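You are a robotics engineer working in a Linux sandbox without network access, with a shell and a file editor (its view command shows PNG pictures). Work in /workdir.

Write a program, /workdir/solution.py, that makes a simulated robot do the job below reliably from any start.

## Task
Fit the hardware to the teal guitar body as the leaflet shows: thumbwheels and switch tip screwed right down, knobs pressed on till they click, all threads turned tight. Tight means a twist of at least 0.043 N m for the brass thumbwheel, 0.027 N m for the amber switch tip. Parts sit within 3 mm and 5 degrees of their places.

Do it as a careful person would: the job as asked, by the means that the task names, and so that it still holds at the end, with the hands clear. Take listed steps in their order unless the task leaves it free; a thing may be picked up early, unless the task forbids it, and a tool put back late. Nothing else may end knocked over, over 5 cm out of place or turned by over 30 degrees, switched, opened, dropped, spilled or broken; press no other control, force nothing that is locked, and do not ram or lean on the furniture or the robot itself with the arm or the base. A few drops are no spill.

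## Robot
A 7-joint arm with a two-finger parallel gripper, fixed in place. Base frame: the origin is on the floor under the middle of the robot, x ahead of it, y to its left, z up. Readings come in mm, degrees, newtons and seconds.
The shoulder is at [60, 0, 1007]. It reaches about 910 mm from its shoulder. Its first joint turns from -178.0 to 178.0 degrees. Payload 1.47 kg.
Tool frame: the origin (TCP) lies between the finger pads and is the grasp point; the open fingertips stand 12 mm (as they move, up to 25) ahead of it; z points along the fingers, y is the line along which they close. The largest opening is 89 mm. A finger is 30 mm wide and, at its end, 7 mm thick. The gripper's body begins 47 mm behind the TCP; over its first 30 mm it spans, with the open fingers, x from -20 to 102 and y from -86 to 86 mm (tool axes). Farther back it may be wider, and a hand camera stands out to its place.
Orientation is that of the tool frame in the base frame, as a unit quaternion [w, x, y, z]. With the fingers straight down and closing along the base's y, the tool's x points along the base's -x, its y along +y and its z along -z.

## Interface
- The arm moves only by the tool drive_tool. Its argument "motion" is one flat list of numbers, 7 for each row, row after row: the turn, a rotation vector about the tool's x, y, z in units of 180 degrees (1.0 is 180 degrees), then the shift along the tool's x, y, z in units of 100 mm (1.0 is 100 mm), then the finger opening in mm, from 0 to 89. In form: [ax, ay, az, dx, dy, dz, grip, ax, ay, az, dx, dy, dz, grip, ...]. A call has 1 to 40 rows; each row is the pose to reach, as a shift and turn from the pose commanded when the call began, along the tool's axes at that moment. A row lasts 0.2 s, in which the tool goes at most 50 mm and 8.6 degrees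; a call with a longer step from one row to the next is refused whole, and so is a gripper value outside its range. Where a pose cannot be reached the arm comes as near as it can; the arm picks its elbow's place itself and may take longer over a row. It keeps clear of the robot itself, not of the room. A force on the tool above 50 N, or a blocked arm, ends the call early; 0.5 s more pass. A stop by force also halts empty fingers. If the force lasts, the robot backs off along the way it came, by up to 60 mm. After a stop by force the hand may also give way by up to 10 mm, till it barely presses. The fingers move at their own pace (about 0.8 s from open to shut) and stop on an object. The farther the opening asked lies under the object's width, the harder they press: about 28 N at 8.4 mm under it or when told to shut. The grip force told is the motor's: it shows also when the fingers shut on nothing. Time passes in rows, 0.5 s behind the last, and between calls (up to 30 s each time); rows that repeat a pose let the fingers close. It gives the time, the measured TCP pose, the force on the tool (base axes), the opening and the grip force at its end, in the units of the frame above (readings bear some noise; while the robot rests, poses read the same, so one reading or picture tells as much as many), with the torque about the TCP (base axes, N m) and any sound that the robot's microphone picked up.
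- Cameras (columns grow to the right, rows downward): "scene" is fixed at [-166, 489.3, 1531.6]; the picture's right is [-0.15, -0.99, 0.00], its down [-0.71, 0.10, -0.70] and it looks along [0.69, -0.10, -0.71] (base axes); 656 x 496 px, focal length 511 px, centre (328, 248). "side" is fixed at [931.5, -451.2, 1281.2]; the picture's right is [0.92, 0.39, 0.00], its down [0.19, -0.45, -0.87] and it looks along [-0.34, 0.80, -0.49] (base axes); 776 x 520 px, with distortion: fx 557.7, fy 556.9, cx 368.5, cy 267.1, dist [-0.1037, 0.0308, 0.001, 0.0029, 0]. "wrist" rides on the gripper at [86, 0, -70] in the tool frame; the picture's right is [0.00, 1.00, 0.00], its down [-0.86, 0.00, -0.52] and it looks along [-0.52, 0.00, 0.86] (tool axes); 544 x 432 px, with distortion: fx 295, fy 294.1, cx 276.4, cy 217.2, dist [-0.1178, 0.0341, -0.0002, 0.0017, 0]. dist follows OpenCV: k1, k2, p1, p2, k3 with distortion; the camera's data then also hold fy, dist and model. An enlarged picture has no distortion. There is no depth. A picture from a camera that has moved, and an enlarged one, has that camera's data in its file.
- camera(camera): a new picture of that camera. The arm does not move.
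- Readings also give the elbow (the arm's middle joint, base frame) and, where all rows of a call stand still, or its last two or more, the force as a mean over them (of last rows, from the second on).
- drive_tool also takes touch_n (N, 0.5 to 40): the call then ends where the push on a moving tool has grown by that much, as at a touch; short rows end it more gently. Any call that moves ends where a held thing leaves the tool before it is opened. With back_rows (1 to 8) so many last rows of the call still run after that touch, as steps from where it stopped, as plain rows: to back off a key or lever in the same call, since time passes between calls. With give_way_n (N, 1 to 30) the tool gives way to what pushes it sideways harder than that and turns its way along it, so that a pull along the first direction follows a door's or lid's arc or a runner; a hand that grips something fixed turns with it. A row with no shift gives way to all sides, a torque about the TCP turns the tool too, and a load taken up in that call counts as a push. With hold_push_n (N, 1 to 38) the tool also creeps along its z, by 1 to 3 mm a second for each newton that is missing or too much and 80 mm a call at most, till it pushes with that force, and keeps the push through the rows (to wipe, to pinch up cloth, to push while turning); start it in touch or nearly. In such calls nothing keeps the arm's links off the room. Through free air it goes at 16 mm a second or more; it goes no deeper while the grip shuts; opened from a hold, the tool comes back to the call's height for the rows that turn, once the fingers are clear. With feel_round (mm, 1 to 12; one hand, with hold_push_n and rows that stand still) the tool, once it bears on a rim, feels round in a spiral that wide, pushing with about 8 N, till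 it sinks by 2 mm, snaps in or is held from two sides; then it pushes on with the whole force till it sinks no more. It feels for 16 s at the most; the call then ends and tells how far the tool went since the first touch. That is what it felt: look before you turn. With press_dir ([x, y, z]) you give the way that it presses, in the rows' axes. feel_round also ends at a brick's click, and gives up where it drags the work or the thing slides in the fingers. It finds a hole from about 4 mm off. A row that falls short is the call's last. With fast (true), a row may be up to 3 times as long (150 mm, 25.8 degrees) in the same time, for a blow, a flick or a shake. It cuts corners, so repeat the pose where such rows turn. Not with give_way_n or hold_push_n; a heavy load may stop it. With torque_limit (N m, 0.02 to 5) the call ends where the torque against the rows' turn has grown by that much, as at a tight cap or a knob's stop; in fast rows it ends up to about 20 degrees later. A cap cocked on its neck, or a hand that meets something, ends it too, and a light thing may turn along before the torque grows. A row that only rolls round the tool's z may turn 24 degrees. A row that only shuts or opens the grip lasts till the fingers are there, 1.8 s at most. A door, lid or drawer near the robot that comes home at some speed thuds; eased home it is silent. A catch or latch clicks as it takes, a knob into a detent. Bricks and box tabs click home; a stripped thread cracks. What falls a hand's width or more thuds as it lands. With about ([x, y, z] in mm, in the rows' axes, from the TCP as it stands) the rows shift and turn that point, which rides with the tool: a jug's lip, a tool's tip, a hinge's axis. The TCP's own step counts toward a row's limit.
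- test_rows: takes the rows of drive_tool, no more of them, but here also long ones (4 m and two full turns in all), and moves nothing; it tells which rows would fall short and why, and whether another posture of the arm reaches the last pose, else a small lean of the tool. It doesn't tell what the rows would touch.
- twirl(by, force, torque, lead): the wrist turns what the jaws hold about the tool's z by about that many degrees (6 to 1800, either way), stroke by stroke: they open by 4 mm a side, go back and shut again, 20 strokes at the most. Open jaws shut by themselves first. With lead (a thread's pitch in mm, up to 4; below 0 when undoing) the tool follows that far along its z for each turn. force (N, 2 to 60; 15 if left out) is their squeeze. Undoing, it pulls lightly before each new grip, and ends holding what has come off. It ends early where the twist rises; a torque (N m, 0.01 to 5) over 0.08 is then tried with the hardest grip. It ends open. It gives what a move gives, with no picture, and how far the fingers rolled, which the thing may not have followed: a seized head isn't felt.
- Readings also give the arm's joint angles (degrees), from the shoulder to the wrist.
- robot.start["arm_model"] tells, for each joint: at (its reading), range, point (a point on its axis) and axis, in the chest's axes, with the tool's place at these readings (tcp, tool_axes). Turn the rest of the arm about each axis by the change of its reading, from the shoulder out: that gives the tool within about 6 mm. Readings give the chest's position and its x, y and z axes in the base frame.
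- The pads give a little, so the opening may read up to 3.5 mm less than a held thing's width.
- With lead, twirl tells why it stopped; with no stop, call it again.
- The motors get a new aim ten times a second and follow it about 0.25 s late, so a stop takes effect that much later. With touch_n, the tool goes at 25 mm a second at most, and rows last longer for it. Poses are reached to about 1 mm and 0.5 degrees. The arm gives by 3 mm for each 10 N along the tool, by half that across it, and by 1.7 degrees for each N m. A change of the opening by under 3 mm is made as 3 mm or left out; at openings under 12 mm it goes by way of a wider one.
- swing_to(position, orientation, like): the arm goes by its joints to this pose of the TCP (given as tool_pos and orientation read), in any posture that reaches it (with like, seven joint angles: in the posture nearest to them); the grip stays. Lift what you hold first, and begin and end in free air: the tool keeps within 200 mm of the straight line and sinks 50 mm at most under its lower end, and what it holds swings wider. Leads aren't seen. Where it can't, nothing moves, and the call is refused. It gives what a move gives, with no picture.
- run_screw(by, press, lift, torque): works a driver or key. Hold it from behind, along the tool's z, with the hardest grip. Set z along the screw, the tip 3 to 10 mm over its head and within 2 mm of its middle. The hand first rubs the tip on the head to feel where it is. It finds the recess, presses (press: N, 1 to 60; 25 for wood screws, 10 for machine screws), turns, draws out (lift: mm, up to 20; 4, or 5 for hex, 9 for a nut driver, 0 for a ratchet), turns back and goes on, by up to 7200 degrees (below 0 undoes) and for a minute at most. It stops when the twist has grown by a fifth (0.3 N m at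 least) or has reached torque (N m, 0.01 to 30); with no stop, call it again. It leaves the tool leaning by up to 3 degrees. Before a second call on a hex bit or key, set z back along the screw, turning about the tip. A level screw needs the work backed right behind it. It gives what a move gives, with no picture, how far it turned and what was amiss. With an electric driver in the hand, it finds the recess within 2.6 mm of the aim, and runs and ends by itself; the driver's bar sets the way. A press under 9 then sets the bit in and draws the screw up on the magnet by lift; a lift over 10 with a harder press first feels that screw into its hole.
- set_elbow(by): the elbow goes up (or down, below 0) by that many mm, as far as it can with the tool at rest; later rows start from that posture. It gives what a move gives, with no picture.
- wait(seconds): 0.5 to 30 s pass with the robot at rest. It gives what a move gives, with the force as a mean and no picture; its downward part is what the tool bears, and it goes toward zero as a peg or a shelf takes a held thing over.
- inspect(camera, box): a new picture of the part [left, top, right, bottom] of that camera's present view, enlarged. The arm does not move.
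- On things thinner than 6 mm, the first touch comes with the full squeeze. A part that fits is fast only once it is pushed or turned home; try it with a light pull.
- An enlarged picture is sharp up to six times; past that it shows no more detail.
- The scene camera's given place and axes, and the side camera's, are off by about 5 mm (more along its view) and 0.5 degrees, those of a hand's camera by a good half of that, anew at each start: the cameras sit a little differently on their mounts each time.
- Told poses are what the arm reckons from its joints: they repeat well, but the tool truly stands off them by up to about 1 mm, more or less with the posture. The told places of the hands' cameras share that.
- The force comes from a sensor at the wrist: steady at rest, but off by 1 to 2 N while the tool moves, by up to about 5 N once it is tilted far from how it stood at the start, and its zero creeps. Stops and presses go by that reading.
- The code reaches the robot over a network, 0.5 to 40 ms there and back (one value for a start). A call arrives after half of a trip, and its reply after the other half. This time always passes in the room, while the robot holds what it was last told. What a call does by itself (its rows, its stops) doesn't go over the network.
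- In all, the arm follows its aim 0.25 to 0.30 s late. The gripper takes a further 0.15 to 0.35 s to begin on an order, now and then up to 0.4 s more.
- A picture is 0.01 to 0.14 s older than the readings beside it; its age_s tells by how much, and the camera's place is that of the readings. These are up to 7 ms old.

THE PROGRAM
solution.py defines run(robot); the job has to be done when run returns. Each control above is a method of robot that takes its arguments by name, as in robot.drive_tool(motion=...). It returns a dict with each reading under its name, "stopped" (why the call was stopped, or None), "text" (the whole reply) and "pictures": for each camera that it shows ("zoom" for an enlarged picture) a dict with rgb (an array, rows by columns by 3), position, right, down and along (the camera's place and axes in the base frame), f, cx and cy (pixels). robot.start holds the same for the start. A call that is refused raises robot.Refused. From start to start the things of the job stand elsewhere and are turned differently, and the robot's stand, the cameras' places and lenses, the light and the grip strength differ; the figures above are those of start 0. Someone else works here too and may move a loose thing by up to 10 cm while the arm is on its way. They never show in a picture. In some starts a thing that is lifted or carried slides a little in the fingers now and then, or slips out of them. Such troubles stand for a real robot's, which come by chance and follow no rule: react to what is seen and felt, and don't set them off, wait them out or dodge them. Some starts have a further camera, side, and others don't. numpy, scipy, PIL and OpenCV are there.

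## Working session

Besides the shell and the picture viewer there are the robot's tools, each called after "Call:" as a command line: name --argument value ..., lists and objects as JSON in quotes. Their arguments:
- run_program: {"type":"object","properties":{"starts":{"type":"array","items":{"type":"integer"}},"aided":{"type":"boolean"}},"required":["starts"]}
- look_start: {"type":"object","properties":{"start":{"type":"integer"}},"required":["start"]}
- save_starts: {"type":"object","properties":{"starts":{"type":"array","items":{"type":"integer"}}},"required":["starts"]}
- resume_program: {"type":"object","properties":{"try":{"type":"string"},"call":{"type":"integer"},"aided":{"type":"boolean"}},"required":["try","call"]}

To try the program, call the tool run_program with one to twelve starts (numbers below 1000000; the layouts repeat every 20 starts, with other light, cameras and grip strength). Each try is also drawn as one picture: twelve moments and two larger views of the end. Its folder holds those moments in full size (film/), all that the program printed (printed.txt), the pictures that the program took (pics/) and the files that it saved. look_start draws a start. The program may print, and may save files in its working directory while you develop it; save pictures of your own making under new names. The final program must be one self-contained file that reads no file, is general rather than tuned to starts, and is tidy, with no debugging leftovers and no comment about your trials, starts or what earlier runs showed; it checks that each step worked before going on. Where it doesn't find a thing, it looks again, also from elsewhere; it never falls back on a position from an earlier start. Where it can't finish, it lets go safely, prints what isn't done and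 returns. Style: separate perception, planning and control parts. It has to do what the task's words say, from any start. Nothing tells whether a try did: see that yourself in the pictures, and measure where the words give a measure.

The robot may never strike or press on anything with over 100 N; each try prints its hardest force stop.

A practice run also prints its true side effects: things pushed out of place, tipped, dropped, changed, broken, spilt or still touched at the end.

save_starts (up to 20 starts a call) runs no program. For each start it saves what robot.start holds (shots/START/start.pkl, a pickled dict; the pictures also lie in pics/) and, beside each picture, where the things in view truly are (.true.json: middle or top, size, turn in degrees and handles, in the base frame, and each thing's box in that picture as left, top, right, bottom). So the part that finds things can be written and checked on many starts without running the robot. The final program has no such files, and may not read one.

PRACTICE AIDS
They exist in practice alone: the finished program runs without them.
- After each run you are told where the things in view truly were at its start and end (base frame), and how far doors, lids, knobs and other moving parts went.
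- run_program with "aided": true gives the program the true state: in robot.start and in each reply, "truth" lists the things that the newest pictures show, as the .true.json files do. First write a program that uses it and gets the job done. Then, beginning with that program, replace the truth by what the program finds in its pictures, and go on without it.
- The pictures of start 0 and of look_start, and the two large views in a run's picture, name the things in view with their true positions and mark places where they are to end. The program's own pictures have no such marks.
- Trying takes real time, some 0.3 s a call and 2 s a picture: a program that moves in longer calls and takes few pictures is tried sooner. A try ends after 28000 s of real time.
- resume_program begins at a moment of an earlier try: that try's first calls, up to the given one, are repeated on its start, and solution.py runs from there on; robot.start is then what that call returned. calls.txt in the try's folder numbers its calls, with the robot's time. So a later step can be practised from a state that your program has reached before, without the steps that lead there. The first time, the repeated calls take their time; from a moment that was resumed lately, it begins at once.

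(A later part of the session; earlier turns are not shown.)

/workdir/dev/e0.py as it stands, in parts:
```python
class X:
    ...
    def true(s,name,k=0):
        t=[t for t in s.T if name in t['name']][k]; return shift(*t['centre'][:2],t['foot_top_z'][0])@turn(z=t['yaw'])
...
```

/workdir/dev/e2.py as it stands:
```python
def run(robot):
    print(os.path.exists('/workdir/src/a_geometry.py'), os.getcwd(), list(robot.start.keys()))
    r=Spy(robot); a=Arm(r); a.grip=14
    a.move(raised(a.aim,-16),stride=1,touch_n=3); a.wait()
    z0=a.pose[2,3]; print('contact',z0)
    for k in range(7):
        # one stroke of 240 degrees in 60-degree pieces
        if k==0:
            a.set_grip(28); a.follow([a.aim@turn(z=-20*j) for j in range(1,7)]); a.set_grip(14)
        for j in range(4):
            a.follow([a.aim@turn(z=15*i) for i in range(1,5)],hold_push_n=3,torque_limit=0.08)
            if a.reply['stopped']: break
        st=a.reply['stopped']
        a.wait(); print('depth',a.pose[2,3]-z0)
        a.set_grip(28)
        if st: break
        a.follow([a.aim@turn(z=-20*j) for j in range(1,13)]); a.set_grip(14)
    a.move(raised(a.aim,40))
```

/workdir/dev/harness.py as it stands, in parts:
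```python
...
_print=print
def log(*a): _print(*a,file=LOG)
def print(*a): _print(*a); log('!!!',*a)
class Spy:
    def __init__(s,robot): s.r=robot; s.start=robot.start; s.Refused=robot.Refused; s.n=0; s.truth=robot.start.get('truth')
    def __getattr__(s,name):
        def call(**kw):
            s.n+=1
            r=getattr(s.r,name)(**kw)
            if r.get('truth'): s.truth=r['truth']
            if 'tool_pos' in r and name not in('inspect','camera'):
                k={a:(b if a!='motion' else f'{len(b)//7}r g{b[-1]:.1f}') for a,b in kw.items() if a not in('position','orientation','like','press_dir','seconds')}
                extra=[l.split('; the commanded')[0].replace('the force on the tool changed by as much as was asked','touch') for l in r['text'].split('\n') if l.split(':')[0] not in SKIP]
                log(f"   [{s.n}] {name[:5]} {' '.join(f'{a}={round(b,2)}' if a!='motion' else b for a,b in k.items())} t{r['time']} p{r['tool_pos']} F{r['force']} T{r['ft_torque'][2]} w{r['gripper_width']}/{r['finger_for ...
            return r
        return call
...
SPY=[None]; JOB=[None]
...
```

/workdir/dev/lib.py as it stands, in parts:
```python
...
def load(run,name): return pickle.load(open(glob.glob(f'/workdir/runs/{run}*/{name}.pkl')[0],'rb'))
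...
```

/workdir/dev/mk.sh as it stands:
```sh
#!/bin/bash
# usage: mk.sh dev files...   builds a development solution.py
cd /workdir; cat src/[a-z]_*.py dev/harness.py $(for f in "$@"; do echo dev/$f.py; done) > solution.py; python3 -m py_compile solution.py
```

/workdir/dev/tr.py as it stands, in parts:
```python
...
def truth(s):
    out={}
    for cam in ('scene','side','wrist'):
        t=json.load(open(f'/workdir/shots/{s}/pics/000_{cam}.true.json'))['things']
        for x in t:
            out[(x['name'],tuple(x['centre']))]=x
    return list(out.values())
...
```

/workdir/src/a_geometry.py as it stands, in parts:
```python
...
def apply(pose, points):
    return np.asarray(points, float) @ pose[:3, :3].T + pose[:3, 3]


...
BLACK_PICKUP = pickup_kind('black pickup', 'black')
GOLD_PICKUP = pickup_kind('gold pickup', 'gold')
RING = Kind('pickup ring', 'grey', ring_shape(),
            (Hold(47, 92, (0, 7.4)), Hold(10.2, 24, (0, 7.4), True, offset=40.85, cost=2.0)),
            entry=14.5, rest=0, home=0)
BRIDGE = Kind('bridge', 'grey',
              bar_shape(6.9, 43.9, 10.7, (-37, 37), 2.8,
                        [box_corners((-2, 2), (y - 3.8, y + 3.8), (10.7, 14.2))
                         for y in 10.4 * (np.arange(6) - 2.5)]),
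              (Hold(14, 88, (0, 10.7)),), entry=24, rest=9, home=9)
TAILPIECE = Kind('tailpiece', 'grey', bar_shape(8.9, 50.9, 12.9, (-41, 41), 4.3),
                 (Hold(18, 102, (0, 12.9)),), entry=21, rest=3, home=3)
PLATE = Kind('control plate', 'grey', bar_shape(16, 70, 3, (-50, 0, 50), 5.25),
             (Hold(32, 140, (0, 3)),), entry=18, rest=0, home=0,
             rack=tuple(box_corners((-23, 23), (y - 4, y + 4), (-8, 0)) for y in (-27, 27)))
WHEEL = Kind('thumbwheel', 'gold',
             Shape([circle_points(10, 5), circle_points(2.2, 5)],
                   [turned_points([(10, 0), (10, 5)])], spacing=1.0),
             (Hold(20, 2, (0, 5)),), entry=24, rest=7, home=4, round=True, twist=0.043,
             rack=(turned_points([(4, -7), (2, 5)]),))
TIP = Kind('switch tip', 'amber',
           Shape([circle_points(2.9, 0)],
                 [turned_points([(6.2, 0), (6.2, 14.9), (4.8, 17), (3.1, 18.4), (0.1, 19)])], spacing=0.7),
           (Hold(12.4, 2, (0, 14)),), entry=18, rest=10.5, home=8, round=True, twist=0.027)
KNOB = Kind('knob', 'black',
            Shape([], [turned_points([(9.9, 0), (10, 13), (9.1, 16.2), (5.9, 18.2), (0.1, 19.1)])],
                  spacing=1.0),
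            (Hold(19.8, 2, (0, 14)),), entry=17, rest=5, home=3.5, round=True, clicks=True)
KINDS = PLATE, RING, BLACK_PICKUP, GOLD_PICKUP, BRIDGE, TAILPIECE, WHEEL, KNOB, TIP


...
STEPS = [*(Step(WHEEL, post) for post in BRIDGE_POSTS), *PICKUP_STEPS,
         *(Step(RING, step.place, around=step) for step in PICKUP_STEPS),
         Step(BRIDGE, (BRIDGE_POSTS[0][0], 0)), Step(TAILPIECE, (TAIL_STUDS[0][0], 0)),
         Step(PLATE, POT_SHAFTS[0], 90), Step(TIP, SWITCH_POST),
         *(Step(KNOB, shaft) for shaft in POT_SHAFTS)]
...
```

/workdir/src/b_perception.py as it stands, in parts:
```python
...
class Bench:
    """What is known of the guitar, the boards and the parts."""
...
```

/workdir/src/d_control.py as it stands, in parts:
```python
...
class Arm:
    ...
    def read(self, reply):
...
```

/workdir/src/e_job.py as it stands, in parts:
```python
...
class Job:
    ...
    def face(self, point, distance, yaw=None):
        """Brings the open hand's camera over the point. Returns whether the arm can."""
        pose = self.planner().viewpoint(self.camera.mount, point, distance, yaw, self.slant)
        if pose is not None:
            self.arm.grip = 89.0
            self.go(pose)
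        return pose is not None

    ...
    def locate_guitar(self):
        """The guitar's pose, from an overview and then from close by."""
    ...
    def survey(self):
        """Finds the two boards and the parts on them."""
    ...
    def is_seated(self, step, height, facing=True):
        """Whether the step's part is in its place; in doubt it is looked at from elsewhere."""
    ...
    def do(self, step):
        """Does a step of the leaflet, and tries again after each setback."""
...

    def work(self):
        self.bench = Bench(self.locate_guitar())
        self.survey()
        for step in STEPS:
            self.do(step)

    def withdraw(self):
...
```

View /workdir/runs/020_start4/film.png

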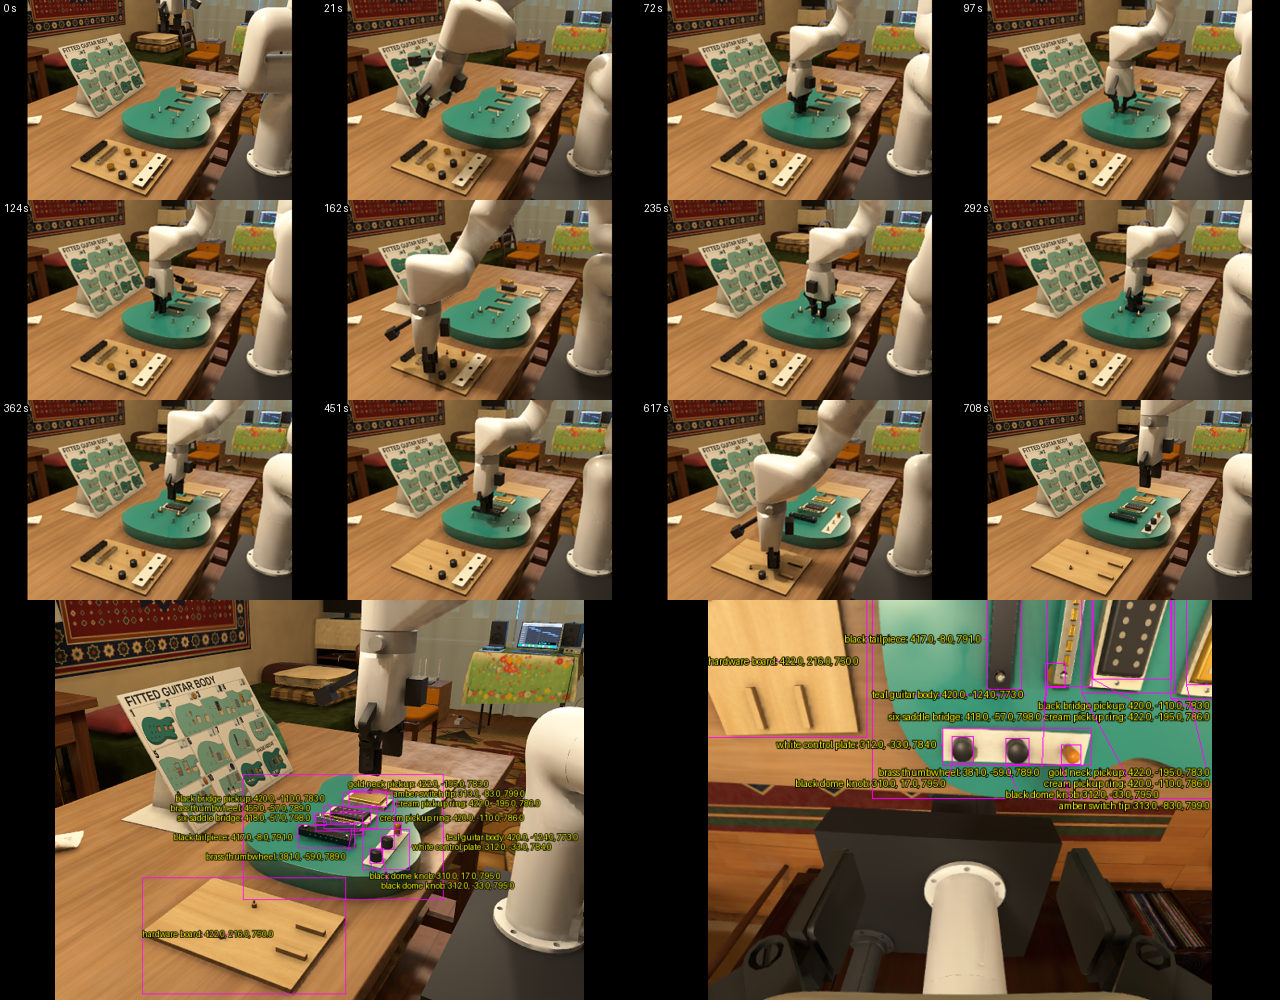

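```bash
cd /workdir && ls runs/020_start4 | grep -v '^o0' | head -30; grep -v '^   \[' runs/020_start4/log.txt | cut -c1-200
```

```text
calls.txt
film
film.png
log.txt
pics
printed.txt
solution.py
state0.pkl
state1.pkl
state10.pkl
state11.pkl
state2.pkl
state3.pkl
state4.pkl
state5.pkl
state6.pkl
state7.pkl
state8.pkl
state9.pkl
overview (array([ 419.98, -109.98,  779.84,    0.  ,    0.  ,  -87.88]), 0.7689128163072094)
fingers [ 1.05  0.1  -2.22 -0.02 -0.04  0.26] 0.5608109135549528
guitar [ 419.76 -110.04  782.36   -0.     -0.    -88.28] 0.8302905091466235
board 0.9359268048845122
board 0.9905261659800227
survey 2 ring(299.4,-59.8,-30.4 t0 s0.85) ring(418.5,-122.3,-32.1 t7 s0.89) pickub(302.8,59.9,-21.1 t0 s0.85) pickug(380.8,103.8,-20.9 t0 s0.80) knob(245.0,101.5,10.0 t90 s0.47) bridg(-326.8,67.4,-27.
STATE 0 call 18 cpu 22
===== thumbwheel (-52, 37)
examine thumb(-285.9,24.6,-24.5 t0 s0.90) thumb(-285.8,24.1,-24.5 t0 s0.99)
plan w20 f-3.0 c0.8 o32/32 p0/0 r-5/5 at [435.27 176.31 777.34]
measured thumb(-285.7,24.2,-24.5 t0 s0.98)
plan w20 f-3.0 c0.8 o32/32 p0/0 r-5/5 at [435.4  176.28 777.3 ]
held [-0.72  0.44 -0.08  0.36 -0.05 -0.  ] 0.9903101752110914 [-0.72  0.27 -0.26  0.24 -0.12 -0.  ] 0.9778133596400026
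track [-0.4   0.31 -0.02 -0.   -0.   -0.07] 0.8655809881188241
seat [-0.   -0.02 -0.02 -0.   -0.   -0.01] 0.872715877914279
left 15.413609484972312
left after feeling -2.486390515027665
track [ 0.39 -0.71 -0.01 -0.   -0.    0.01] 0.8442246957291484
check [-0.1   0.08 -0.83 -0.42 -0.4   0.  ] 0.9766171688592342
track [ 0.33  1.63 -0.01 -0.   -0.   -0.01] 0.8819584898940988
check [ 0.04 -0.03 -0.31  0.5   0.76 -0.  ] 0.9763297499150976
STATE 1 call 74 cpu 24
===== thumbwheel (-52, -37)
examine thumb(-366.0,20.8,-24.6 t0 s0.86) thumb(-365.7,20.9,-24.5 t0 s1.00)
plan w20 f-3.0 c0.8 o32/32 p-0/0 r5/3 at [431.41 255.88 777.31]
measured thumb(-366.0,20.8,-24.4 t0 s0.99)
plan w20 f-3.0 c0.8 o32/32 p0/0 r5/3 at [431.32 256.11 777.37]
held [-0.09  0.08  0.02 -0.16 -0.06 -0.  ] 1.0 [-0.08  0.18  0.13 -0.08 -0.15 -0.  ] 1.0
track [-0.71 -2.   -0.03  0.   -0.    0.07] 0.8750053960002689
seat [-0.01 -0.02 -0.03  0.   -0.    0.  ] 0.8750053960002689
left -1.256768189039576
track [ 0.47  0.06 -0.03  0.   -0.    0.06] 0.9125532527011015
check [-0.05  0.04 -0.95 -0.41 -0.36  0.  ] 0.9527600934541396
track [ 1.34 -0.75  0.01 -0.   -0.    0.1 ] 0.9090319406567734
check [ 0.    0.07 -0.09 -0.08 -0.32  0.  ] 0.9519465002910074
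STATE 2 call 126 cpu 25
===== black pickup (0, 0)
examine pickub(301.5,60.6,-21.0 t0 s0.85) pickub(300.7,61.7,-20.9 t0 s0.75)
plan w38 f15.0 c0.8 o50/50 p-0/-0 r-44/-19 at [ 489.85 -409.99  787.27]
measured pickub(301.2,59.9,-21.5 t0 s0.91)
plan w38 f15.0 c0.8 o50/50 p0/-0 r-44/-19 at [ 488.05 -410.62  786.72]
held [-0.62 -0.45 -0.08 -0.55  0.09  0.49] 0.8456157626459325 [-0.62 -0.64 -0.24 -0.64  0.1   0.67] 0.917272225065057
track [-1.34  0.03  0.    0.   -0.    0.05] 0.8882748316437861
seat [-0.05 -0.06  0.03 -0.   -0.   -0.02] 0.8260314236110886
left 9.66701721112588
left after feeling -1.032982788874051
track [ 0.12  0.05 -0.01 -0.   -0.   -0.02] 0.9391681134018476
check [-0.03  0.01 -1.7   0.52 -0.29 -0.11] 0.8954530923888601
STATE 3 call 154 cpu 26
===== gold pickup (85, 0)
examine pickug(381.0,104.0,-20.9 t0 s0.80) pickug(380.6,104.9,-20.9 t0 s0.79)
plan w38 f15.0 c0.8 o50/50 p-0/-0 r-19/-30 at [ 535.82 -487.24  787.29]
measured pickug(380.4,103.8,-21.9 t0 s0.89)
plan w38 f15.0 c0.8 o50/50 p0/-0 r-19/-30 at [ 534.78 -487.01  786.32]
held [-0.24 -1.06  0.23 -0.33 -0.06 -0.06] 0.9030289420935176 [-0.23 -1.03  0.28 -0.35 -0.1  -0.07] 0.9027488192411723
track [-0.12  0.38 -0.03  0.    0.   -0.32] 0.7449659537886809
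seat [ 0.05 -0.15 -0.01  0.    0.    0.02] 0.7728439829115993
left -0.6801696732060236
track [0.14 0.21 0.   0.   0.   0.1 ] 0.7038856961431955
check [ 0.44 -0.29 -1.49  0.57  0.29  0.15] 0.8285879207044304
STATE 4 call 176 cpu 28
===== pickup ring (0, 0)
examine ring(418.4,-121.2,-32.0 t7 s0.89) ring(417.7,-120.4,-32.9 t6 s0.94)
plan w47 f0.0 c1.3 o59/59 p-6/-0 r72/-19 at [ 309.59 -533.    768.62]
measured ring(418.5,-119.9,-32.6 t7 s0.95)
plan w47 f0.0 c1.3 o59/59 p-7/-0 r72/-19 at [ 309.95 -533.89  768.96]
held [-0.49 -0.31  0.34 -0.87  0.25  0.3 ] 0.961301673871456 [-0.48 -0.28  0.39 -0.85  0.39  0.31] 0.9637408461545566
track [ 0.15 -0.03 -0.04  0.    0.    0.52] 0.7850907018762033
seat [-0.29  0.34 -0.02 -0.   -0.   -0.21] 0.6711959898518836
left 0.9083608380786927
track [ 0.08 -0.04 -0.02  0.   -0.    0.03] 0.775868322605187
check [-0.21  0.19  0.64  0.05 -0.13 -0.28] 0.995241942346945
STATE 5 call 198 cpu 29
===== pickup ring (85, 0)
examine ring(298.4,-61.6,-30.3 t0 s0.85) ring(297.7,-60.7,-30.2 t0 s0.93)
plan w47 f1.5 c1.5 o59/59 p-0/-0 r-53/-31 at [ 369.87 -410.36  772.88]
measured ring(298.0,-61.6,-29.9 t0 s0.95)
plan w47 f1.5 c1.4 o59/59 p-0/-0 r-53/-31 at [ 368.97 -410.64  773.13]
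held [ 0.2   0.16 -0.49 -0.1  -0.15  0.21] 0.9684335117299971 [ 0.2   0.11 -0.56 -0.15 -0.25  0.23] 0.9733674829123219
track [-0.11 -0.37 -0.06 -0.    0.   -0.05] 0.7771806599522031
seat [-0.16  0.24 -0.02  0.   -0.   -0.17] 0.6419086124811334
left 0.08341362671376373
track [-0.13  0.3  -0.07 -0.    0.   -0.03] 0.7853276956682701
check [ 0.52 -0.45  0.74  0.12 -0.2  -0.3 ] 0.9950650600428017
STATE 6 call 219 cpu 30
===== bridge (-52, 0)
examine bridg(-326.5,70.8,-26.7 t0 s0.77) bridg(-326.2,70.8,-26.6 t0 s0.56)
plan w14 f1.5 c1.1 o26/26 p-0/-0 r-65/-11 at [477.35 218.38 774.75]
measured bridg(-324.9,71.1,-26.4 t0 s0.73)
plan w14 f1.5 c1.0 o26/26 p-0/-0 r-66/-11 at [477.72 217.09 774.99]
held [ 0.28  1.49 -0.13  0.31  0.01 -0.01] 0.8011875652633166 [ 0.25  1.16 -0.61 -0.06  0.06 -0.  ] 0.8470945514680146
track [ 0.03  0.15  0.04 -0.   -0.    0.04] 0.7883229974325783
seat [-0.08 -0.02 -0.   -0.   -0.   -0.06] 0.8950371139238117
left 0.6987550511144036
track [-0.01 -0.34 -0.    0.   -0.   -0.09] 0.8348311519134873
check [-0.27  0.29  0.02  0.04 -0.35  0.25] 0.8041031702467832
STATE 7 call 243 cpu 32
===== tailpiece (-102, 0)
examine tailp(-326.8,116.0,-27.3 t0 s0.69) tailp(-327.2,117.0,-27.3 t0 s0.90)
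plan w18 f3.0 c0.9 o30/30 p-0/-0 r-68/-3 at [523.65 220.98 776.27]
measured tailp(-326.2,117.0,-27.4 t0 s0.92)
plan w18 f3.0 c0.9 o30/30 p0/-0 r-68/-3 at [523.65 219.96 776.23]
held [ 0.13  0.65 -0.15  0.5  -0.01  0.03] 0.9226092464422758 [ 0.11  0.38 -0.49  0.3  -0.    0.05] 0.9043103667836804
track [ 0.15  0.5   0.04 -0.   -0.    0.11] 0.7645918122443964
seat [-0.09  0.05 -0.   -0.   -0.   -0.01] 0.7714750587829416
left -0.13670385937609808
track [-0.09 -0.16  0.04 -0.   -0.   -0.08] 0.7621939617004474
check [-0.3   0.29 -1.03 -0.3  -0.39  0.33] 0.9480450640917891
STATE 8 call 263 cpu 34
===== control plate (-80, -105)
examine plate(-324.0,-75.1,-24.4 t0 s0.80) plate(-323.8,-75.5,-24.6 t0 s0.98)
plan w32 f-1.0 c2.6 o44/44 p0/0 r-55/80 at [331.58 210.48 779.54]
measured plate(-322.8,-75.4,-24.4 t0 s0.97)
plan w32 f-1.0 c2.6 o44/44 p-0/0 r-56/80 at [331.7  209.43 779.77]
held [-0.92  1.7  -0.58  0.05  0.    0.23] 0.901339593438478 [-0.92  1.62 -0.78 -0.06  0.02  0.25] 0.901339593438478
track [-0.66  1.66 -0.06  0.   -0.   -0.05] 0.7902268805897491
seat [ 0.02 -0.26 -0.    0.   -0.    0.01] 0.8085133300077115
left -0.06228217992156715
track [-0.03 -0.05 -0.03 -0.   -0.    0.02] 0.7430866855537651
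check [ 0.28 -0.27 -0.38  0.05  0.03  0.08] 0.9807280680049734
STATE 9 call 281 cpu 35
===== switch tip (-30, -105)
examine tip(-269.4,-22.0,-24.2 t0 s0.78) tip(-268.7,-24.2,-24.2 t0 s0.83)
plan w12 f4.5 c0.5 o24/24 p-0/0 r-4/-5 at [386.56 158.05 777.8 ]
measured tip(-269.6,-22.7,-24.6 t0 s0.98)
plan w12 f3.0 c0.6 o24/24 p-0/0 r-4/-5 at [388.04 158.94 775.89]
held [ 0.18  1.22 -0.03  0.09  0.    0.  ] 0.9499506780214846 [0.17 1.35 0.09 0.16 0.   0.  ] 1.0
track [-0.12 -1.33 -0.01  0.   -0.   -0.05] 0.8069374664697219
seat [-0.21 -0.3  -0.    0.   -0.   -0.02] 0.8598490448514795
left -0.23691239654908713
track [-0.07 -0.37 -0.01  0.   -0.   -0.07] 0.7759427645948149
check [-0.06 -0.05  0.17 -0.32 -0.64  0.  ] 0.903167657487303
track [ 0.5  -0.44 -0.01  0.   -0.   -0.01] 0.8238030674440361
check [-0.06 -0.05  0.45  0.49 -0.8   0.  ] 0.924847889199364
STATE 10 call 335 cpu 37
===== knob (-80, -105)
examine knob(-324.5,-21.8,-24.1 t0 s0.86) knob(-323.2,-23.4,-24.1 t0 s0.62)
plan w20 f4.5 c0.5 o32/32 p-0/0 r3/5 at [384.   212.21 777.84]
measured knob(-324.7,-21.9,-23.8 t0 s0.96)
plan w20 f1.5 c0.6 o32/32 p0/0 r3/5 at [385.44 213.73 775.17]
held [-0.28  0.05  0.3   0.15  0.   -0.  ] 0.9342721654206001 [-0.29  0.73  1.02  0.15 -0.01  0.  ] 1.0
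track [-0.4   0.62 -0.02  0.   -0.   -0.06] 0.79586706331059
seat [-0.1  -0.15 -0.    0.   -0.   -0.01] 0.7529916264328083
left -0.029877730286443693
track [ 0.01 -0.01 -0.03  0.   -0.   -0.02] 0.8188755449329314
check [-0.05  0.08 -0.18  0.11 -0.37  0.  ] 0.8531066374489625
track [-0.27 -0.11 -0.03  0.   -0.    0.02] 0.7434163916844916
check [-0.1   0.02  0.62  0.2  -0.17  0.  ] 0.9529116211357085
STATE 11 call 372 cpu 40
===== knob (-130, -105)
examine knob(-378.7,-23.8,-24.0 t0 s0.85) knob(-378.5,-23.3,-24.0 t0 s0.62)
plan w20 f4.5 c0.5 o32/32 p0/0 r-5/2 at [383.05 268.19 777.84]
measured knob(-378.5,-24.0,-23.8 t0 s0.79)
plan w20 f4.5 c0.5 o32/32 p0/0 r-5/2 at [382.4  268.14 778.04]
held [-0.17  1.03 -0.04 -0.06  0.    0.  ] 0.9795319175390567 [-0.16  1.11 -0.02  0.47  0.    0.  ] 1.0
track [ 0.6  -0.28 -0.03  0.   -0.   -0.12] 0.8111292058142838
seat [-0.22 -0.15  0.   -0.    0.   -0.  ] 0.8333333333333333
left 0.196943074891351
track [ 0.4  -0.39 -0.02  0.   -0.   -0.09] 0.8675097064719156
check [-0.39  0.11 -0.05  0.53 -1.14  0.  ] 0.9097770178981356
track [ 0.16 -0.05 -0.01  0.   -0.   -0.1 ] 0.9097829761375467
check [-0.14  0.02  0.56  0.2  -0.7   0.  ] 0.9464940969171992
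!!! All the hardware is fitted.
cpu 44
```

```bash
cd /workdir && awk '/STATE 0/,/STATE 1 /' runs/020_start4/log.txt | grep '^   \[' | cut -c4-230 | sed -n '5,60p'; echo ....; awk '/STATE 9/,/STATE 11/' runs/020_start4/log.txt | grep '^   \[' | cut -c4-200 | sed -n '30,80p'
```

```text
[26] drive 3r g14.0 t54.5 p[434.5,176.1,778.0] F[0.1,-0.3,0.0] T0.02 w18.4/18.9 q[46,11,-20,141,8,30,-11] 
[27] drive 3r g14.0 t55.6 p[434.3,176.1,791.7] F[0.0,-0.4,-0.1] T0.01 w18.4/18.7 q[46,8,-20,140,6,32,-9] 
[28] drive 12r g14.0 t58.6 p[442.4,-54.6,836.4] F[0.3,-0.3,0.1] T0.01 w18.4/18.1 q[27,-4,-35,144,-3,39,7] 
[31] drive 4r g14.0 t60.2 p[453.3,-56.7,831.9] F[0.0,-0.2,0.0] T0.01 w18.4/18.7 q[27,-1,-35,142,0,38,5] 
[32] drive 3r g14.0 t61.4 p[454.2,-56.1,831.8] F[0.1,-0.2,-0.1] T0.0 w18.4/18.6 q[27,0,-35,142,1,39,5] 
[33] drive 3r g14.0 t62.5 p[454.6,-56.8,831.8] F[0.1,-0.3,0.0] T0.0 w18.4/18.9 q[27,0,-35,142,0,39,5] 
[34] drive 12r g14.0 touch_n=5 t64.1 p[454.9,-56.9,827.7] F[-0.2,-0.2,0.1] T0.01 w18.4/18.3 q[27,1,-35,142,0,38,5] ['stopped in row 5: touch']
[35] wait  t65.1 p[454.3,-57.0,827.8] F[-0.1,-0.2,0.3] T0.0 w18.4/18.9 q[27,0,-35,142,0,38,5] 
[36] drive 10r g14.0 touch_n=5 t66.2 p[454.5,-56.8,827.5] F[0.0,-0.1,0.3] T0.0 w18.4/18.4 q[27,0,-35,142,0,38,5] ['stopped in row 3: touch']
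[37] wait  t67.2 p[454.5,-56.8,827.5] F[0.1,-0.2,0.1] T0.0 w18.4/18.1 q[27,0,-35,142,0,38,5] 
[38] drive 3r g14.0 hold_push_n=8 feel_round=4 t70.4 p[453.9,-56.6,809.3] F[0.7,0.0,0.7] T0.01 w18.4/16.5 q[26,3,-34,143,4,34,2] ['the tool went since the first touch: [-0.7, 0.3, -18.0]', 'stopped in row 3: it sank and bears a
[39] drive 3r g14.0 t71.7 p[454.0,-56.7,810.4] F[-0.1,-0.3,0.1] T0.01 w18.4/16.1 q[26,3,-34,143,4,34,2] 
[40] drive 1r g14.0 touch_n=5 t72.4 p[453.9,-56.6,809.5] F[-0.1,-0.3,0.0] T0.02 w18.4/15.6 q[26,3,-34,143,4,34,2] 
[41] wait  t73.5 p[453.9,-56.6,809.6] F[-0.1,-0.3,-0.1] T0.02 w18.4/16.2 q[26,3,-34,143,4,34,2] 
[42] drive 3r g32.0 t75.0 p[453.9,-56.6,809.6] F[0.0,-0.3,0.0] T0.01 w31.7/0.1 q[26,3,-34,143,4,34,2] 
[43] drive 5r g32.0 t76.6 p[453.9,-57.1,859.7] F[0.1,-0.3,0.1] T0.0 w31.7/0.0 q[26,-5,-34,141,-3,43,7] 
[45] drive 18r g30.0 t80.9 p[455.3,-56.7,835.7] F[0.1,-0.1,0.2] T0.0 w28.8/0.1 q[28,-1,-36,142,-1,39,-110] 
[46] drive 8r g30.0 touch_n=4 t83.0 p[455.0,-57.1,810.4] F[0.0,-0.3,0.0] T0.01 w28.8/0.0 q[27,3,-35,143,4,34,-113] 
[47] drive 4r g30.0 t84.4 p[455.1,-57.1,810.6] F[0.0,-0.2,0.1] T0.01 w28.8/0.1 q[27,3,-35,143,4,34,-115] 
[48] drive 3r g14.0 t86.2 p[455.1,-57.1,810.6] F[0.0,-0.3,0.0] T0.0 w20.2/21.7 q[27,3,-35,143,4,34,-115] 
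[49] drive 15r g14.0 hold_push_n=3 torque_limit=0.05 t90.2 p[455.3,-56.4,810.0] F[2.0,1.1,2.2] T0.01 w20.2/21.5 q[33,4,-41,143,5,34,104] 
[50] drive 3r g30.0 t91.8 p[454.7,-57.1,808.3] F[-0.1,-0.4,-0.1] T0.0 w29.9/0.0 q[33,4,-41,143,5,34,104] 
[51] drive 14r g30.0 t95.1 p[455.2,-57.2,810.6] F[-0.1,-0.2,-0.1] T0.01 w29.9/0.0 q[18,3,-26,143,2,34,-113] 
[52] drive 3r g14.0 t97.4 p[455.3,-57.2,810.6] F[0.0,-0.3,-0.1] T0.0 w20.2/22.1 q[18,3,-26,143,2,34,-113] 
[53] drive 15r g14.0 hold_push_n=3 torque_limit=0.05 t101.3 p[455.4,-56.3,810.0] F[1.7,1.1,2.6] T0.01 w20.2/21.5 q[24,3,-31,143,3,34,104] 
[54] drive 3r g30.0 t102.9 p[454.6,-57.0,809.2] F[0.1,-0.4,-0.1] T0.0 w29.9/0.2 q[23,3,-31,143,3,34,104] 
[55] drive 14r g30.0 t106.2 p[454.8,-57.0,810.5] F[-0.1,-0.4,0.0] T0.01 w29.9/0.0 q[11,3,-19,143,2,34,-114] 
[56] drive 3r g14.0 t108.3 p[455.2,-56.9,810.6] F[0.2,-0.3,-0.1] T0.0 w19.4/21.8 q[11,3,-19,143,2,34,-114] 
[57] drive 15r g14.0 hold_push_n=3 torque_limit=0.05 t112.7 p[455.1,-56.7,810.1] F[1.5,1.1,2.1] T0.0 w19.4/21.5 q[17,3,-25,143,3,34,104] 
[58] drive 3r g30.0 t114.2 p[454.3,-57.0,809.4] F[0.1,-0.5,-0.1] T0.02 w29.9/0.1 q[17,3,-25,143,3,34,104] 
[59] drive 14r g30.0 t117.6 p[455.0,-56.4,810.8] F[-0.1,-0.3,-0.1] T0.01 w29.9/0.0 q[6,3,-14,143,1,34,-114] 
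[60] drive 3r g14.0 t119.1 p[455.1,-56.4,810.8] F[0.0,-0.3,-0.1] T0.0 w19.4/21.6 q[6,3,-14,143,1,34,-114] 
[61] drive 15r g14.0 hold_push_n=3 torque_limit=0.05 t123.9 p[454.9,-57.1,810.4] F[-0.9,-0.3,3.2] T0.01 w18.4/14.9 q[12,3,-20,143,2,34,105] 
[62] drive 3r g30.0 t125.4 p[455.1,-57.2,808.9] F[0.3,-0.4,0.1] T0.0 w29.9/0.0 q[12,3,-20,143,2,34,105] 
[63] drive 14r g30.0 t128.8 p[454.9,-57.3,810.4] F[0.1,-0.4,0.0] T0.01 w29.9/0.1 q[3,3,-11,143,1,34,-115] 
[64] drive 3r g14.0 t130.3 p[455.2,-57.2,810.5] F[0.2,-0.3,0.0] T-0.01 w18.4/18.7 q[3,3,-11,143,1,34,-115] 
[65] drive 15r g14.0 hold_push_n=3 torque_limit=0.05 t136.8 p[455.1,-56.6,810.2] F[0.5,0.0,0.2] T-0.03 w18.4/18.3 q[8,3,-16,143,2,34,95] ['stopped in row 15: the torque grew by the amount asked']
[66] drive 3r g11.0 t137.9 p[455.1,-56.6,810.2] F[0.3,-0.2,0.0] T-0.01 w18.4/27.7 q[8,3,-16,143,2,34,95] 
[67] drive 3r g11.0 t139.1 p[455.2,-56.6,810.2] F[0.3,-0.5,0.0] T0.07 w18.4/28.5 q[9,3,-17,143,2,34,99] 
[68] drive 3r g11.0 t140.2 p[455.2,-56.6,810.2] F[0.1,-0.6,0.0] T0.07 w18.4/27.1 q[9,3,-17,143,2,34,103] 
[69] drive 3r g11.0 t141.4 p[455.2,-56.6,810.2] F[0.3,-0.4,0.0] T0.09 w18.4/27.5 q[9,3,-17,143,2,34,107] 
[70] drive 3r g11.0 t142.6 p[455.3,-56.5,810.2] F[0.6,0.0,-0.1] T0.24 w18.7/27.9 q[9,3,-17,143,2,34,111] 
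[71] wait  t143.6 p[455.3,-56.4,810.2] F[0.3,0.5,0.0] T0.21 w18.7/28.2 q[9,3,-17,143,2,34,111] 
[72] drive 3r g30.0 t145.1 p[455.3,-56.4,810.1] F[0.1,-0.2,0.0] T-0.01 w29.5/0.1 q[9,3,-17,143,2,34,111] 
[73] drive 5r g30.0 t146.7 p[455.1,-57.0,860.3] F[0.1,-0.4,-0.2] T0.0 w29.5/0.0 q[9,-4,-17,141,-2,43,114] 
....
[317] drive 3r g22.4 t567.2 p[312.9,-83.6,816.4] F[-0.1,-0.5,0.1] T0.01 w22.3/0.0 q[90,85,-104,161,75,90,99] 
[318] drive 14r g22.4 t570.6 p[312.8,-83.2,818.1] F[-0.2,-0.6,0.1] T0.01 w22.3/0.2 q[100,58,-110,163,62,64,-106] 
[319] drive 3r g6.4 t572.1 p[312.9,-83.3,818.1] F[-0.1,-0.7,0.0] T0.01 w12.2/22.6 q[100,58,-110,163,62,64,-106] 
[320] drive 15r g6.4 hold_push_n=3 torque_limit=0.05 t576.1 p[313.9,-82.8,817.7] F[2.3,1.1,1.6] T0.01 w12.2/23.1 q[91,82,-104,161,74,87,97] 
[321] drive 3r g22.4 t577.6 p[313.4,-83.1,817.4] F[-0.2,-0.7,0.0] T0.0 w22.3/0.1 q[91,82,-104,161,74,87,97] 
[322] drive 14r g22.4 t581.0 p[313.2,-83.0,817.8] F[-0.2,-0.7,-0.1] T0.0 w22.3/0.1 q[102,53,-112,164,59,60,-105] 
[323] drive 3r g6.4 t582.7 p[313.2,-83.0,817.8] F[-0.2,-0.8,0.0] T0.01 w12.2/22.5 q[102,53,-112,164,59,60,-105] 
[324] drive 14r g6.4 hold_push_n=3 torque_limit=0.05 t586.1 p[313.7,-82.9,817.4] F[1.5,0.4,2.7] T0.02 w12.2/22.4 q[91,80,-105,161,73,85,95] 
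[325] drive 3r g22.4 t587.6 p[312.8,-83.4,816.1] F[-0.1,-0.6,0.1] T0.0 w22.3/0.1 q[91,80,-104,162,73,85,95] 
[326] drive 14r g22.4 t591.0 p[313.3,-83.2,817.5] F[-0.2,-0.6,0.2] T0.0 w22.3/0.2 q[103,50,-113,164,56,58,-103] 
[327] drive 3r g6.4 t592.7 p[313.2,-83.2,817.6] F[-0.4,-0.4,0.3] T-0.03 w11.9/22.6 q[103,50,-113,164,56,58,-103] 
[328] drive 14r g6.4 hold_push_n=3 torque_limit=0.05 t593.8 p[313.2,-83.1,817.5] F[-0.1,-1.0,0.3] T-0.02 w11.9/23.4 q[101,53,-112,164,59,61,-86] ['stopped in row 3: the torque grew by the amount as
[329] drive 3r g3.4 t595.0 p[313.1,-83.2,817.5] F[-0.7,-1.1,0.0] T0.0 w11.9/23.5 q[101,53,-112,164,59,61,-86] 
[330] drive 3r g3.4 t596.1 p[313.1,-83.2,817.5] F[-0.2,-0.6,0.0] T0.06 w11.9/23.2 q[101,54,-111,163,59,61,-82] 
[331] drive 3r g3.4 t597.2 p[313.1,-83.2,817.5] F[-0.2,-0.8,0.1] T0.11 w11.9/23.2 q[101,54,-111,163,60,62,-79] 
[332] wait  t598.3 p[313.1,-83.2,817.5] F[-0.1,-0.7,0.2] T0.12 w11.9/23.0 q[101,54,-111,163,60,62,-79] 
[333] drive 3r g22.4 t599.8 p[313.1,-83.2,817.6] F[-0.1,-0.6,0.2] T0.0 w22.3/0.0 q[101,54,-111,163,60,62,-79] 
[334] drive 5r g22.4 t601.4 p[313.6,-83.1,867.7] F[-0.2,-0.7,0.1] T0.0 w22.3/0.1 q[103,60,-122,160,51,72,-77] 
[336] drive 12r g89.0 t606.2 p[373.1,205.9,876.5] F[-0.5,-1.4,0.1] T0.07 w88.9/0.1 q[164,33,-124,158,53,31,-38] 
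[339] drive 6r g32.0 t609.9 p[384.1,212.5,828.2] F[-0.3,-0.6,0.0] T0.01 w31.7/0.0 q[129,18,-94,144,28,41,-18] 
[341] drive 4r g32.0 t611.6 p[385.4,214.4,826.2] F[-0.1,-0.6,0.0] T0.01 w31.7/0.1 q[127,18,-93,143,28,41,-17] 
[342] drive 14r g32.0 touch_n=4 t614.9 p[384.9,213.8,775.6] F[-0.4,-0.6,0.3] T0.01 w31.7/0.0 q[105,20,-68,144,36,33,-23] 
[343] drive 3r g13.8 t617.2 p[384.8,213.8,775.6] F[-0.4,-0.6,0.2] T0.0 w19.1/15.8 q[105,20,-68,144,36,33,-23] 
[344] drive 3r g13.8 t618.4 p[385.0,213.9,788.9] F[-0.3,-0.6,0.0] T0.01 w19.1/16.5 q[110,18,-73,144,32,34,-20] 
[345] drive 12r g13.8 t621.8 p[298.9,-30.7,840.7] F[-0.2,-0.7,-0.1] T0.01 w19.1/15.5 q[37,-51,-51,168,-45,59,39] 
[348] drive 4r g13.8 t623.5 p[310.0,-33.5,827.6] F[-0.3,-0.7,0.1] T0.01 w19.1/16.0 q[39,-46,-55,167,-46,54,39] 
[349] drive 3r g13.8 t624.7 p[310.2,-32.0,827.8] F[-0.2,-0.9,0.0] T0.01 w19.1/16.2 q[39,-46,-54,167,-47,54,40] 
[350] drive 3r g13.8 t625.8 p[310.4,-31.8,828.7] F[-0.4,-0.8,-0.1] T0.0 w19.1/16.1 q[39,-46,-54,167,-47,54,40] 
[351] drive 3r g13.8 t627.0 p[309.8,-33.4,827.6] F[-0.2,-0.8,0.0] T0.01 w19.1/15.1 q[39,-46,-55,167,-46,54,39] 
[352] drive 3r g13.8 t628.1 p[311.0,-33.0,827.5] F[-0.3,-0.8,-0.1] T0.01 w19.1/15.7 q[39,-46,-55,167,-46,54,40] 
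[353] drive 9r g13.8 touch_n=5 t630.6 p[310.7,-32.5,812.9] F[-0.7,-0.8,0.8] T0.02 w19.1/15.9 q[41,-42,-58,168,-49,50,40] ['stopped in row 9: touch']
[354] wait  t631.6 p[310.7,-32.6,812.9] F[-0.5,-0.6,0.7] T0.0 w19.1/15.9 q[41,-42,-58,168,-49,50,40] 
[355] drive 3r g32.0 t633.6 p[310.7,-32.6,813.0] F[-0.2,-0.7,-0.1] T0.02 w32.0/0.2 q[41,-42,-58,168,-49,50,41] 
[356] drive 5r g32.0 t635.1 p[310.2,-32.6,862.9] F[-0.5,-0.6,0.0] T0.0 w32.0/0.1 q[38,-52,-48,165,-41,62,39] 
[358] drive 4r g0.0 t637.2 p[311.2,-32.9,845.6] F[-0.2,-0.8,0.2] T0.01 w0.0/22.1 q[40,-50,-53,166,-45,59,34] 
[359] drive 3r g0.0 t638.4 p[311.3,-33.2,834.0] F[-0.4,-0.8,0.2] T0.01 w0.0/22.1 q[40,-48,-55,167,-47,56,35] 
[360] drive 10r g0.0 touch_n=2 t640.3 p[311.3,-33.0,829.9] F[-0.3,-0.8,0.7] T0.01 w0.0/22.4 q[40,-47,-55,167,-47,55,35] ['stopped in row 7: touch']
[361] drive 3r g0.0 t641.4 p[311.5,-33.0,829.8] F[-0.6,-0.7,2.8] T0.01 w0.0/21.8 q[40,-47,-55,167,-47,55,35] 
[362] drive 3r g0.0 t642.6 p[311.6,-33.0,829.7] F[-2.1,-0.6,5.8] T0.0 w0.0/21.8 q[40,-47,-56,167,-47,55,35] 
[363] drive 3r g0.0 t643.7 p[311.7,-33.0,829.6] F[-3.5,-0.5,8.8] T0.01 w0.0/22.0 q[40,-47,-56,167,-47,55,35] 
[364] drive 3r g0.0 t644.9 p[311.6,-33.0,829.5] F[-1.9,-0.8,10.3] T0.02 w0.0/22.5 q[40,-47,-55,167,-47,55,35] 
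[365] drive 3r g0.0 t646.0 p[311.6,-33.0,829.4] F[-2.8,-0.7,13.0] T0.01 w0.0/22.4 q[40,-47,-55,167,-47,55,35] 
[366] drive 3r g0.0 t647.2 p[311.6,-33.0,829.4] F[-2.9,-0.7,13.0] T0.01 w0.0/22.3 q[40,-47,-55,167,-47,55,35] 
[367] drive 3r g0.0 t648.3 p[311.9,-33.1,829.5] F[-3.9,-0.6,15.7] T0.02 w0.0/21.2 q[40,-47,-56,167,-47,55,35] 
[368] drive 3r g0.0 t649.5 p[311.9,-33.1,829.4] F[-2.3,-0.9,17.2] T0.01 w0.0/21.6 q[40,-47,-55,167,-48,54,35] 
[369] drive 3r g0.0 t650.6 p[311.5,-33.0,828.4] F[-3.7,-1.0,18.4] T0.02 w0.0/21.8 q[40,-46,-56,167,-48,54,35] ['heard: snap']
[370] drive 6r g0.0 t652.4 p[308.1,-33.0,871.3] F[-0.5,-0.6,0.1] T0.01 w0.0/22.2 q[39,-54,-48,164,-42,65,34] 
[371] drive 4r g89.0 t654.8 p[312.2,-32.6,858.3] F[-0.5,-0.8,0.2] T0.01 w88.9/0.1 q[39,-51,-50,165,-43,62,34] 
```

```bash
cd /workdir && python3 - <<'E'
import re
p='src/e_job.py'; s=open(p).read()
s=s.replace('''    def work(self):
        self.bench = Bench(self.locate_guitar())
        self.survey()
        for step in STEPS:
            self.do(step)
''','''    def review(self):
        """Looks once more at the parts that nothing holds down, and fits again what has left its place."""
        facing = self.face(apply(self.bench.guitar, (-10, 0, 0)), 210)
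        for step in STEPS:
            if step.kind in UNFASTENED and not self.is_seated(step, step.kind.home, facing):
                self.done.discard(step)
                self.do(step)

    def work(self):
        self.bench = Bench(self.locate_guitar())
        self.survey()
        for step in STEPS:
            self.do(step)
        log('REVIEW') #dev
        self.review()
''')
open(p,'w').write(s)
p='src/a_geometry.py'; s=open(p).read()
s=s.replace('''KINDS = PLATE, RING, BLACK_PICKUP, GOLD_PICKUP, BRIDGE, TAILPIECE, WHEEL, KNOB, TIP
''','''UNFASTENED = RING, BLACK_PICKUP, GOLD_PICKUP, BRIDGE, TAILPIECE
KINDS = PLATE, *UNFASTENED, WHEEL, KNOB, TIP
''')
open(p,'w').write(s)
p='dev/harness.py'; s=open(p).read()
s=s.replace('''def print(*a): _print(*a); log('!!!',*a)
''','''def print(*a):
    _print(*a); log('!!!',*a,'@',SPY[0].n)
''')
s=s.replace('''            if r.get('truth'): s.truth=r['truth']
''','''            if r.get('truth'): s.truth=r['truth']; log('   [T]',s.n,truth_text(s.truth))
''')
s=s.replace('''class Spy:''','''def truth_text(truth):
    try: return ' | '.join(f"{t['name'].split()[-1][:6]} {np.round(t.get('middle') or t.get('top'),1).tolist()} {t.get('turn',t.get('turned',''))}" for t in truth)
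    except Exception: return str(truth)[:3000]
class Spy:''')
open(p,'w').write(s)
E
dev/mk.sh; python3 - <<'E'
import json,glob
f=sorted(glob.glob('/workdir/shots/0/*.true.json')+glob.glob('/workdir/shots/0/pics/*.true.json'))[0]
d=json.load(open(f)); print(type(d)); print(str(d)[:700])
E
cat > /workdir/dev/sum.py <<'E'
#!/usr/bin/env python3
"""usage: sum.py run numbers...  -> short summary of each log"""
import sys,glob,re
for n in sys.argv[1:]:
  for d in sorted(glob.glob(f'/workdir/runs/{int(n):03d}_*')):
    try: L=open(d+'/log.txt').read().split('\n')
    except Exception: print(d,'no log'); continue
    print('==',d.split('/')[-1], [l for l in L if l.startswith('cpu')], 'boards',[round(float(l.split()[1]),2) if l.split()[1]!='None' else None for l in L if l.startswith('board')], 'feels',sum('after feeling' in l for l in L), 'rounds',sum(l.startswith('round') for l in L),'staged',sum('STAGED' in l for l in L)//2)
    k=None
    for l in L:
        if l.startswith('STATE'): k=l.split()[1]
        if l.startswith('REVIEW'): k='R'
        if l.startswith('!!!') and 'All the' not in l: print('   ',k,l[4:300])
        if 'heard' in l and 'snap' not in l: print('   ',k,l[:9],l[l.index('heard'):][:80])
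E
chmod +x /workdir/dev/sum.py
```

```text
<class 'dict'>
{'time_s': 0.0, 'things': [{'name': 'teal guitar body', 'centre': [515.0, 356.0, 773.0], 'size': [428.0, 325.0, 66.0], 'yaw': -46.0, 'tilt': 0, 'foot_top_z': [740.0, 806.0], 'box': [239, 188, 446, 370]}, {'name': 'black bridge pickup', 'centre': [733.0, 184.0, 761.0], 'size': [38.0, 70.0, 26.0], 'yaw': 58.0, 'tilt': 0, 'foot_top_z': [748.0, 774.0], 'box': [392, 179, 417, 208]}, {'name': 'cream pickup ring', 'centre': [680.0, 101.0, 752.0], 'size': [47.0, 92.0, 8.0], 'yaw': 85.0, 'tilt': 0, 'foot_top_z': [748.0, 756.0], 'box': [431, 193, 460, 222]}, {'name': 'gold neck pickup', 'centre': [876.0, 144.0, 761.0], 'size': [38.0, 70.0, 26.0], 'yaw': -145.0, 'tilt': 0, 'foot_top_z': [748.0, 774.0],
```

```bash
cd /workdir && python3 - <<'E'
p='dev/harness.py'; s=open(p).read()
a=s.index('def truth_text'); b=s.index('class Spy:')
s=s[:a]+'''def truth_text(truth):
    things=truth['things'] if isinstance(truth,dict) else truth
    try: return ' | '.join(f"{t['name'].split()[-1][:6]} {','.join(str(round(c)) for c in t['centre'])} y{t['yaw']:.0f} t{t['tilt']}" for t in things)
    except Exception: return str(truth)[:3000]
'''+s[b:]
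open(p,'w').write(s)
E
dev/mk.sh
```

```text
(no output)
```

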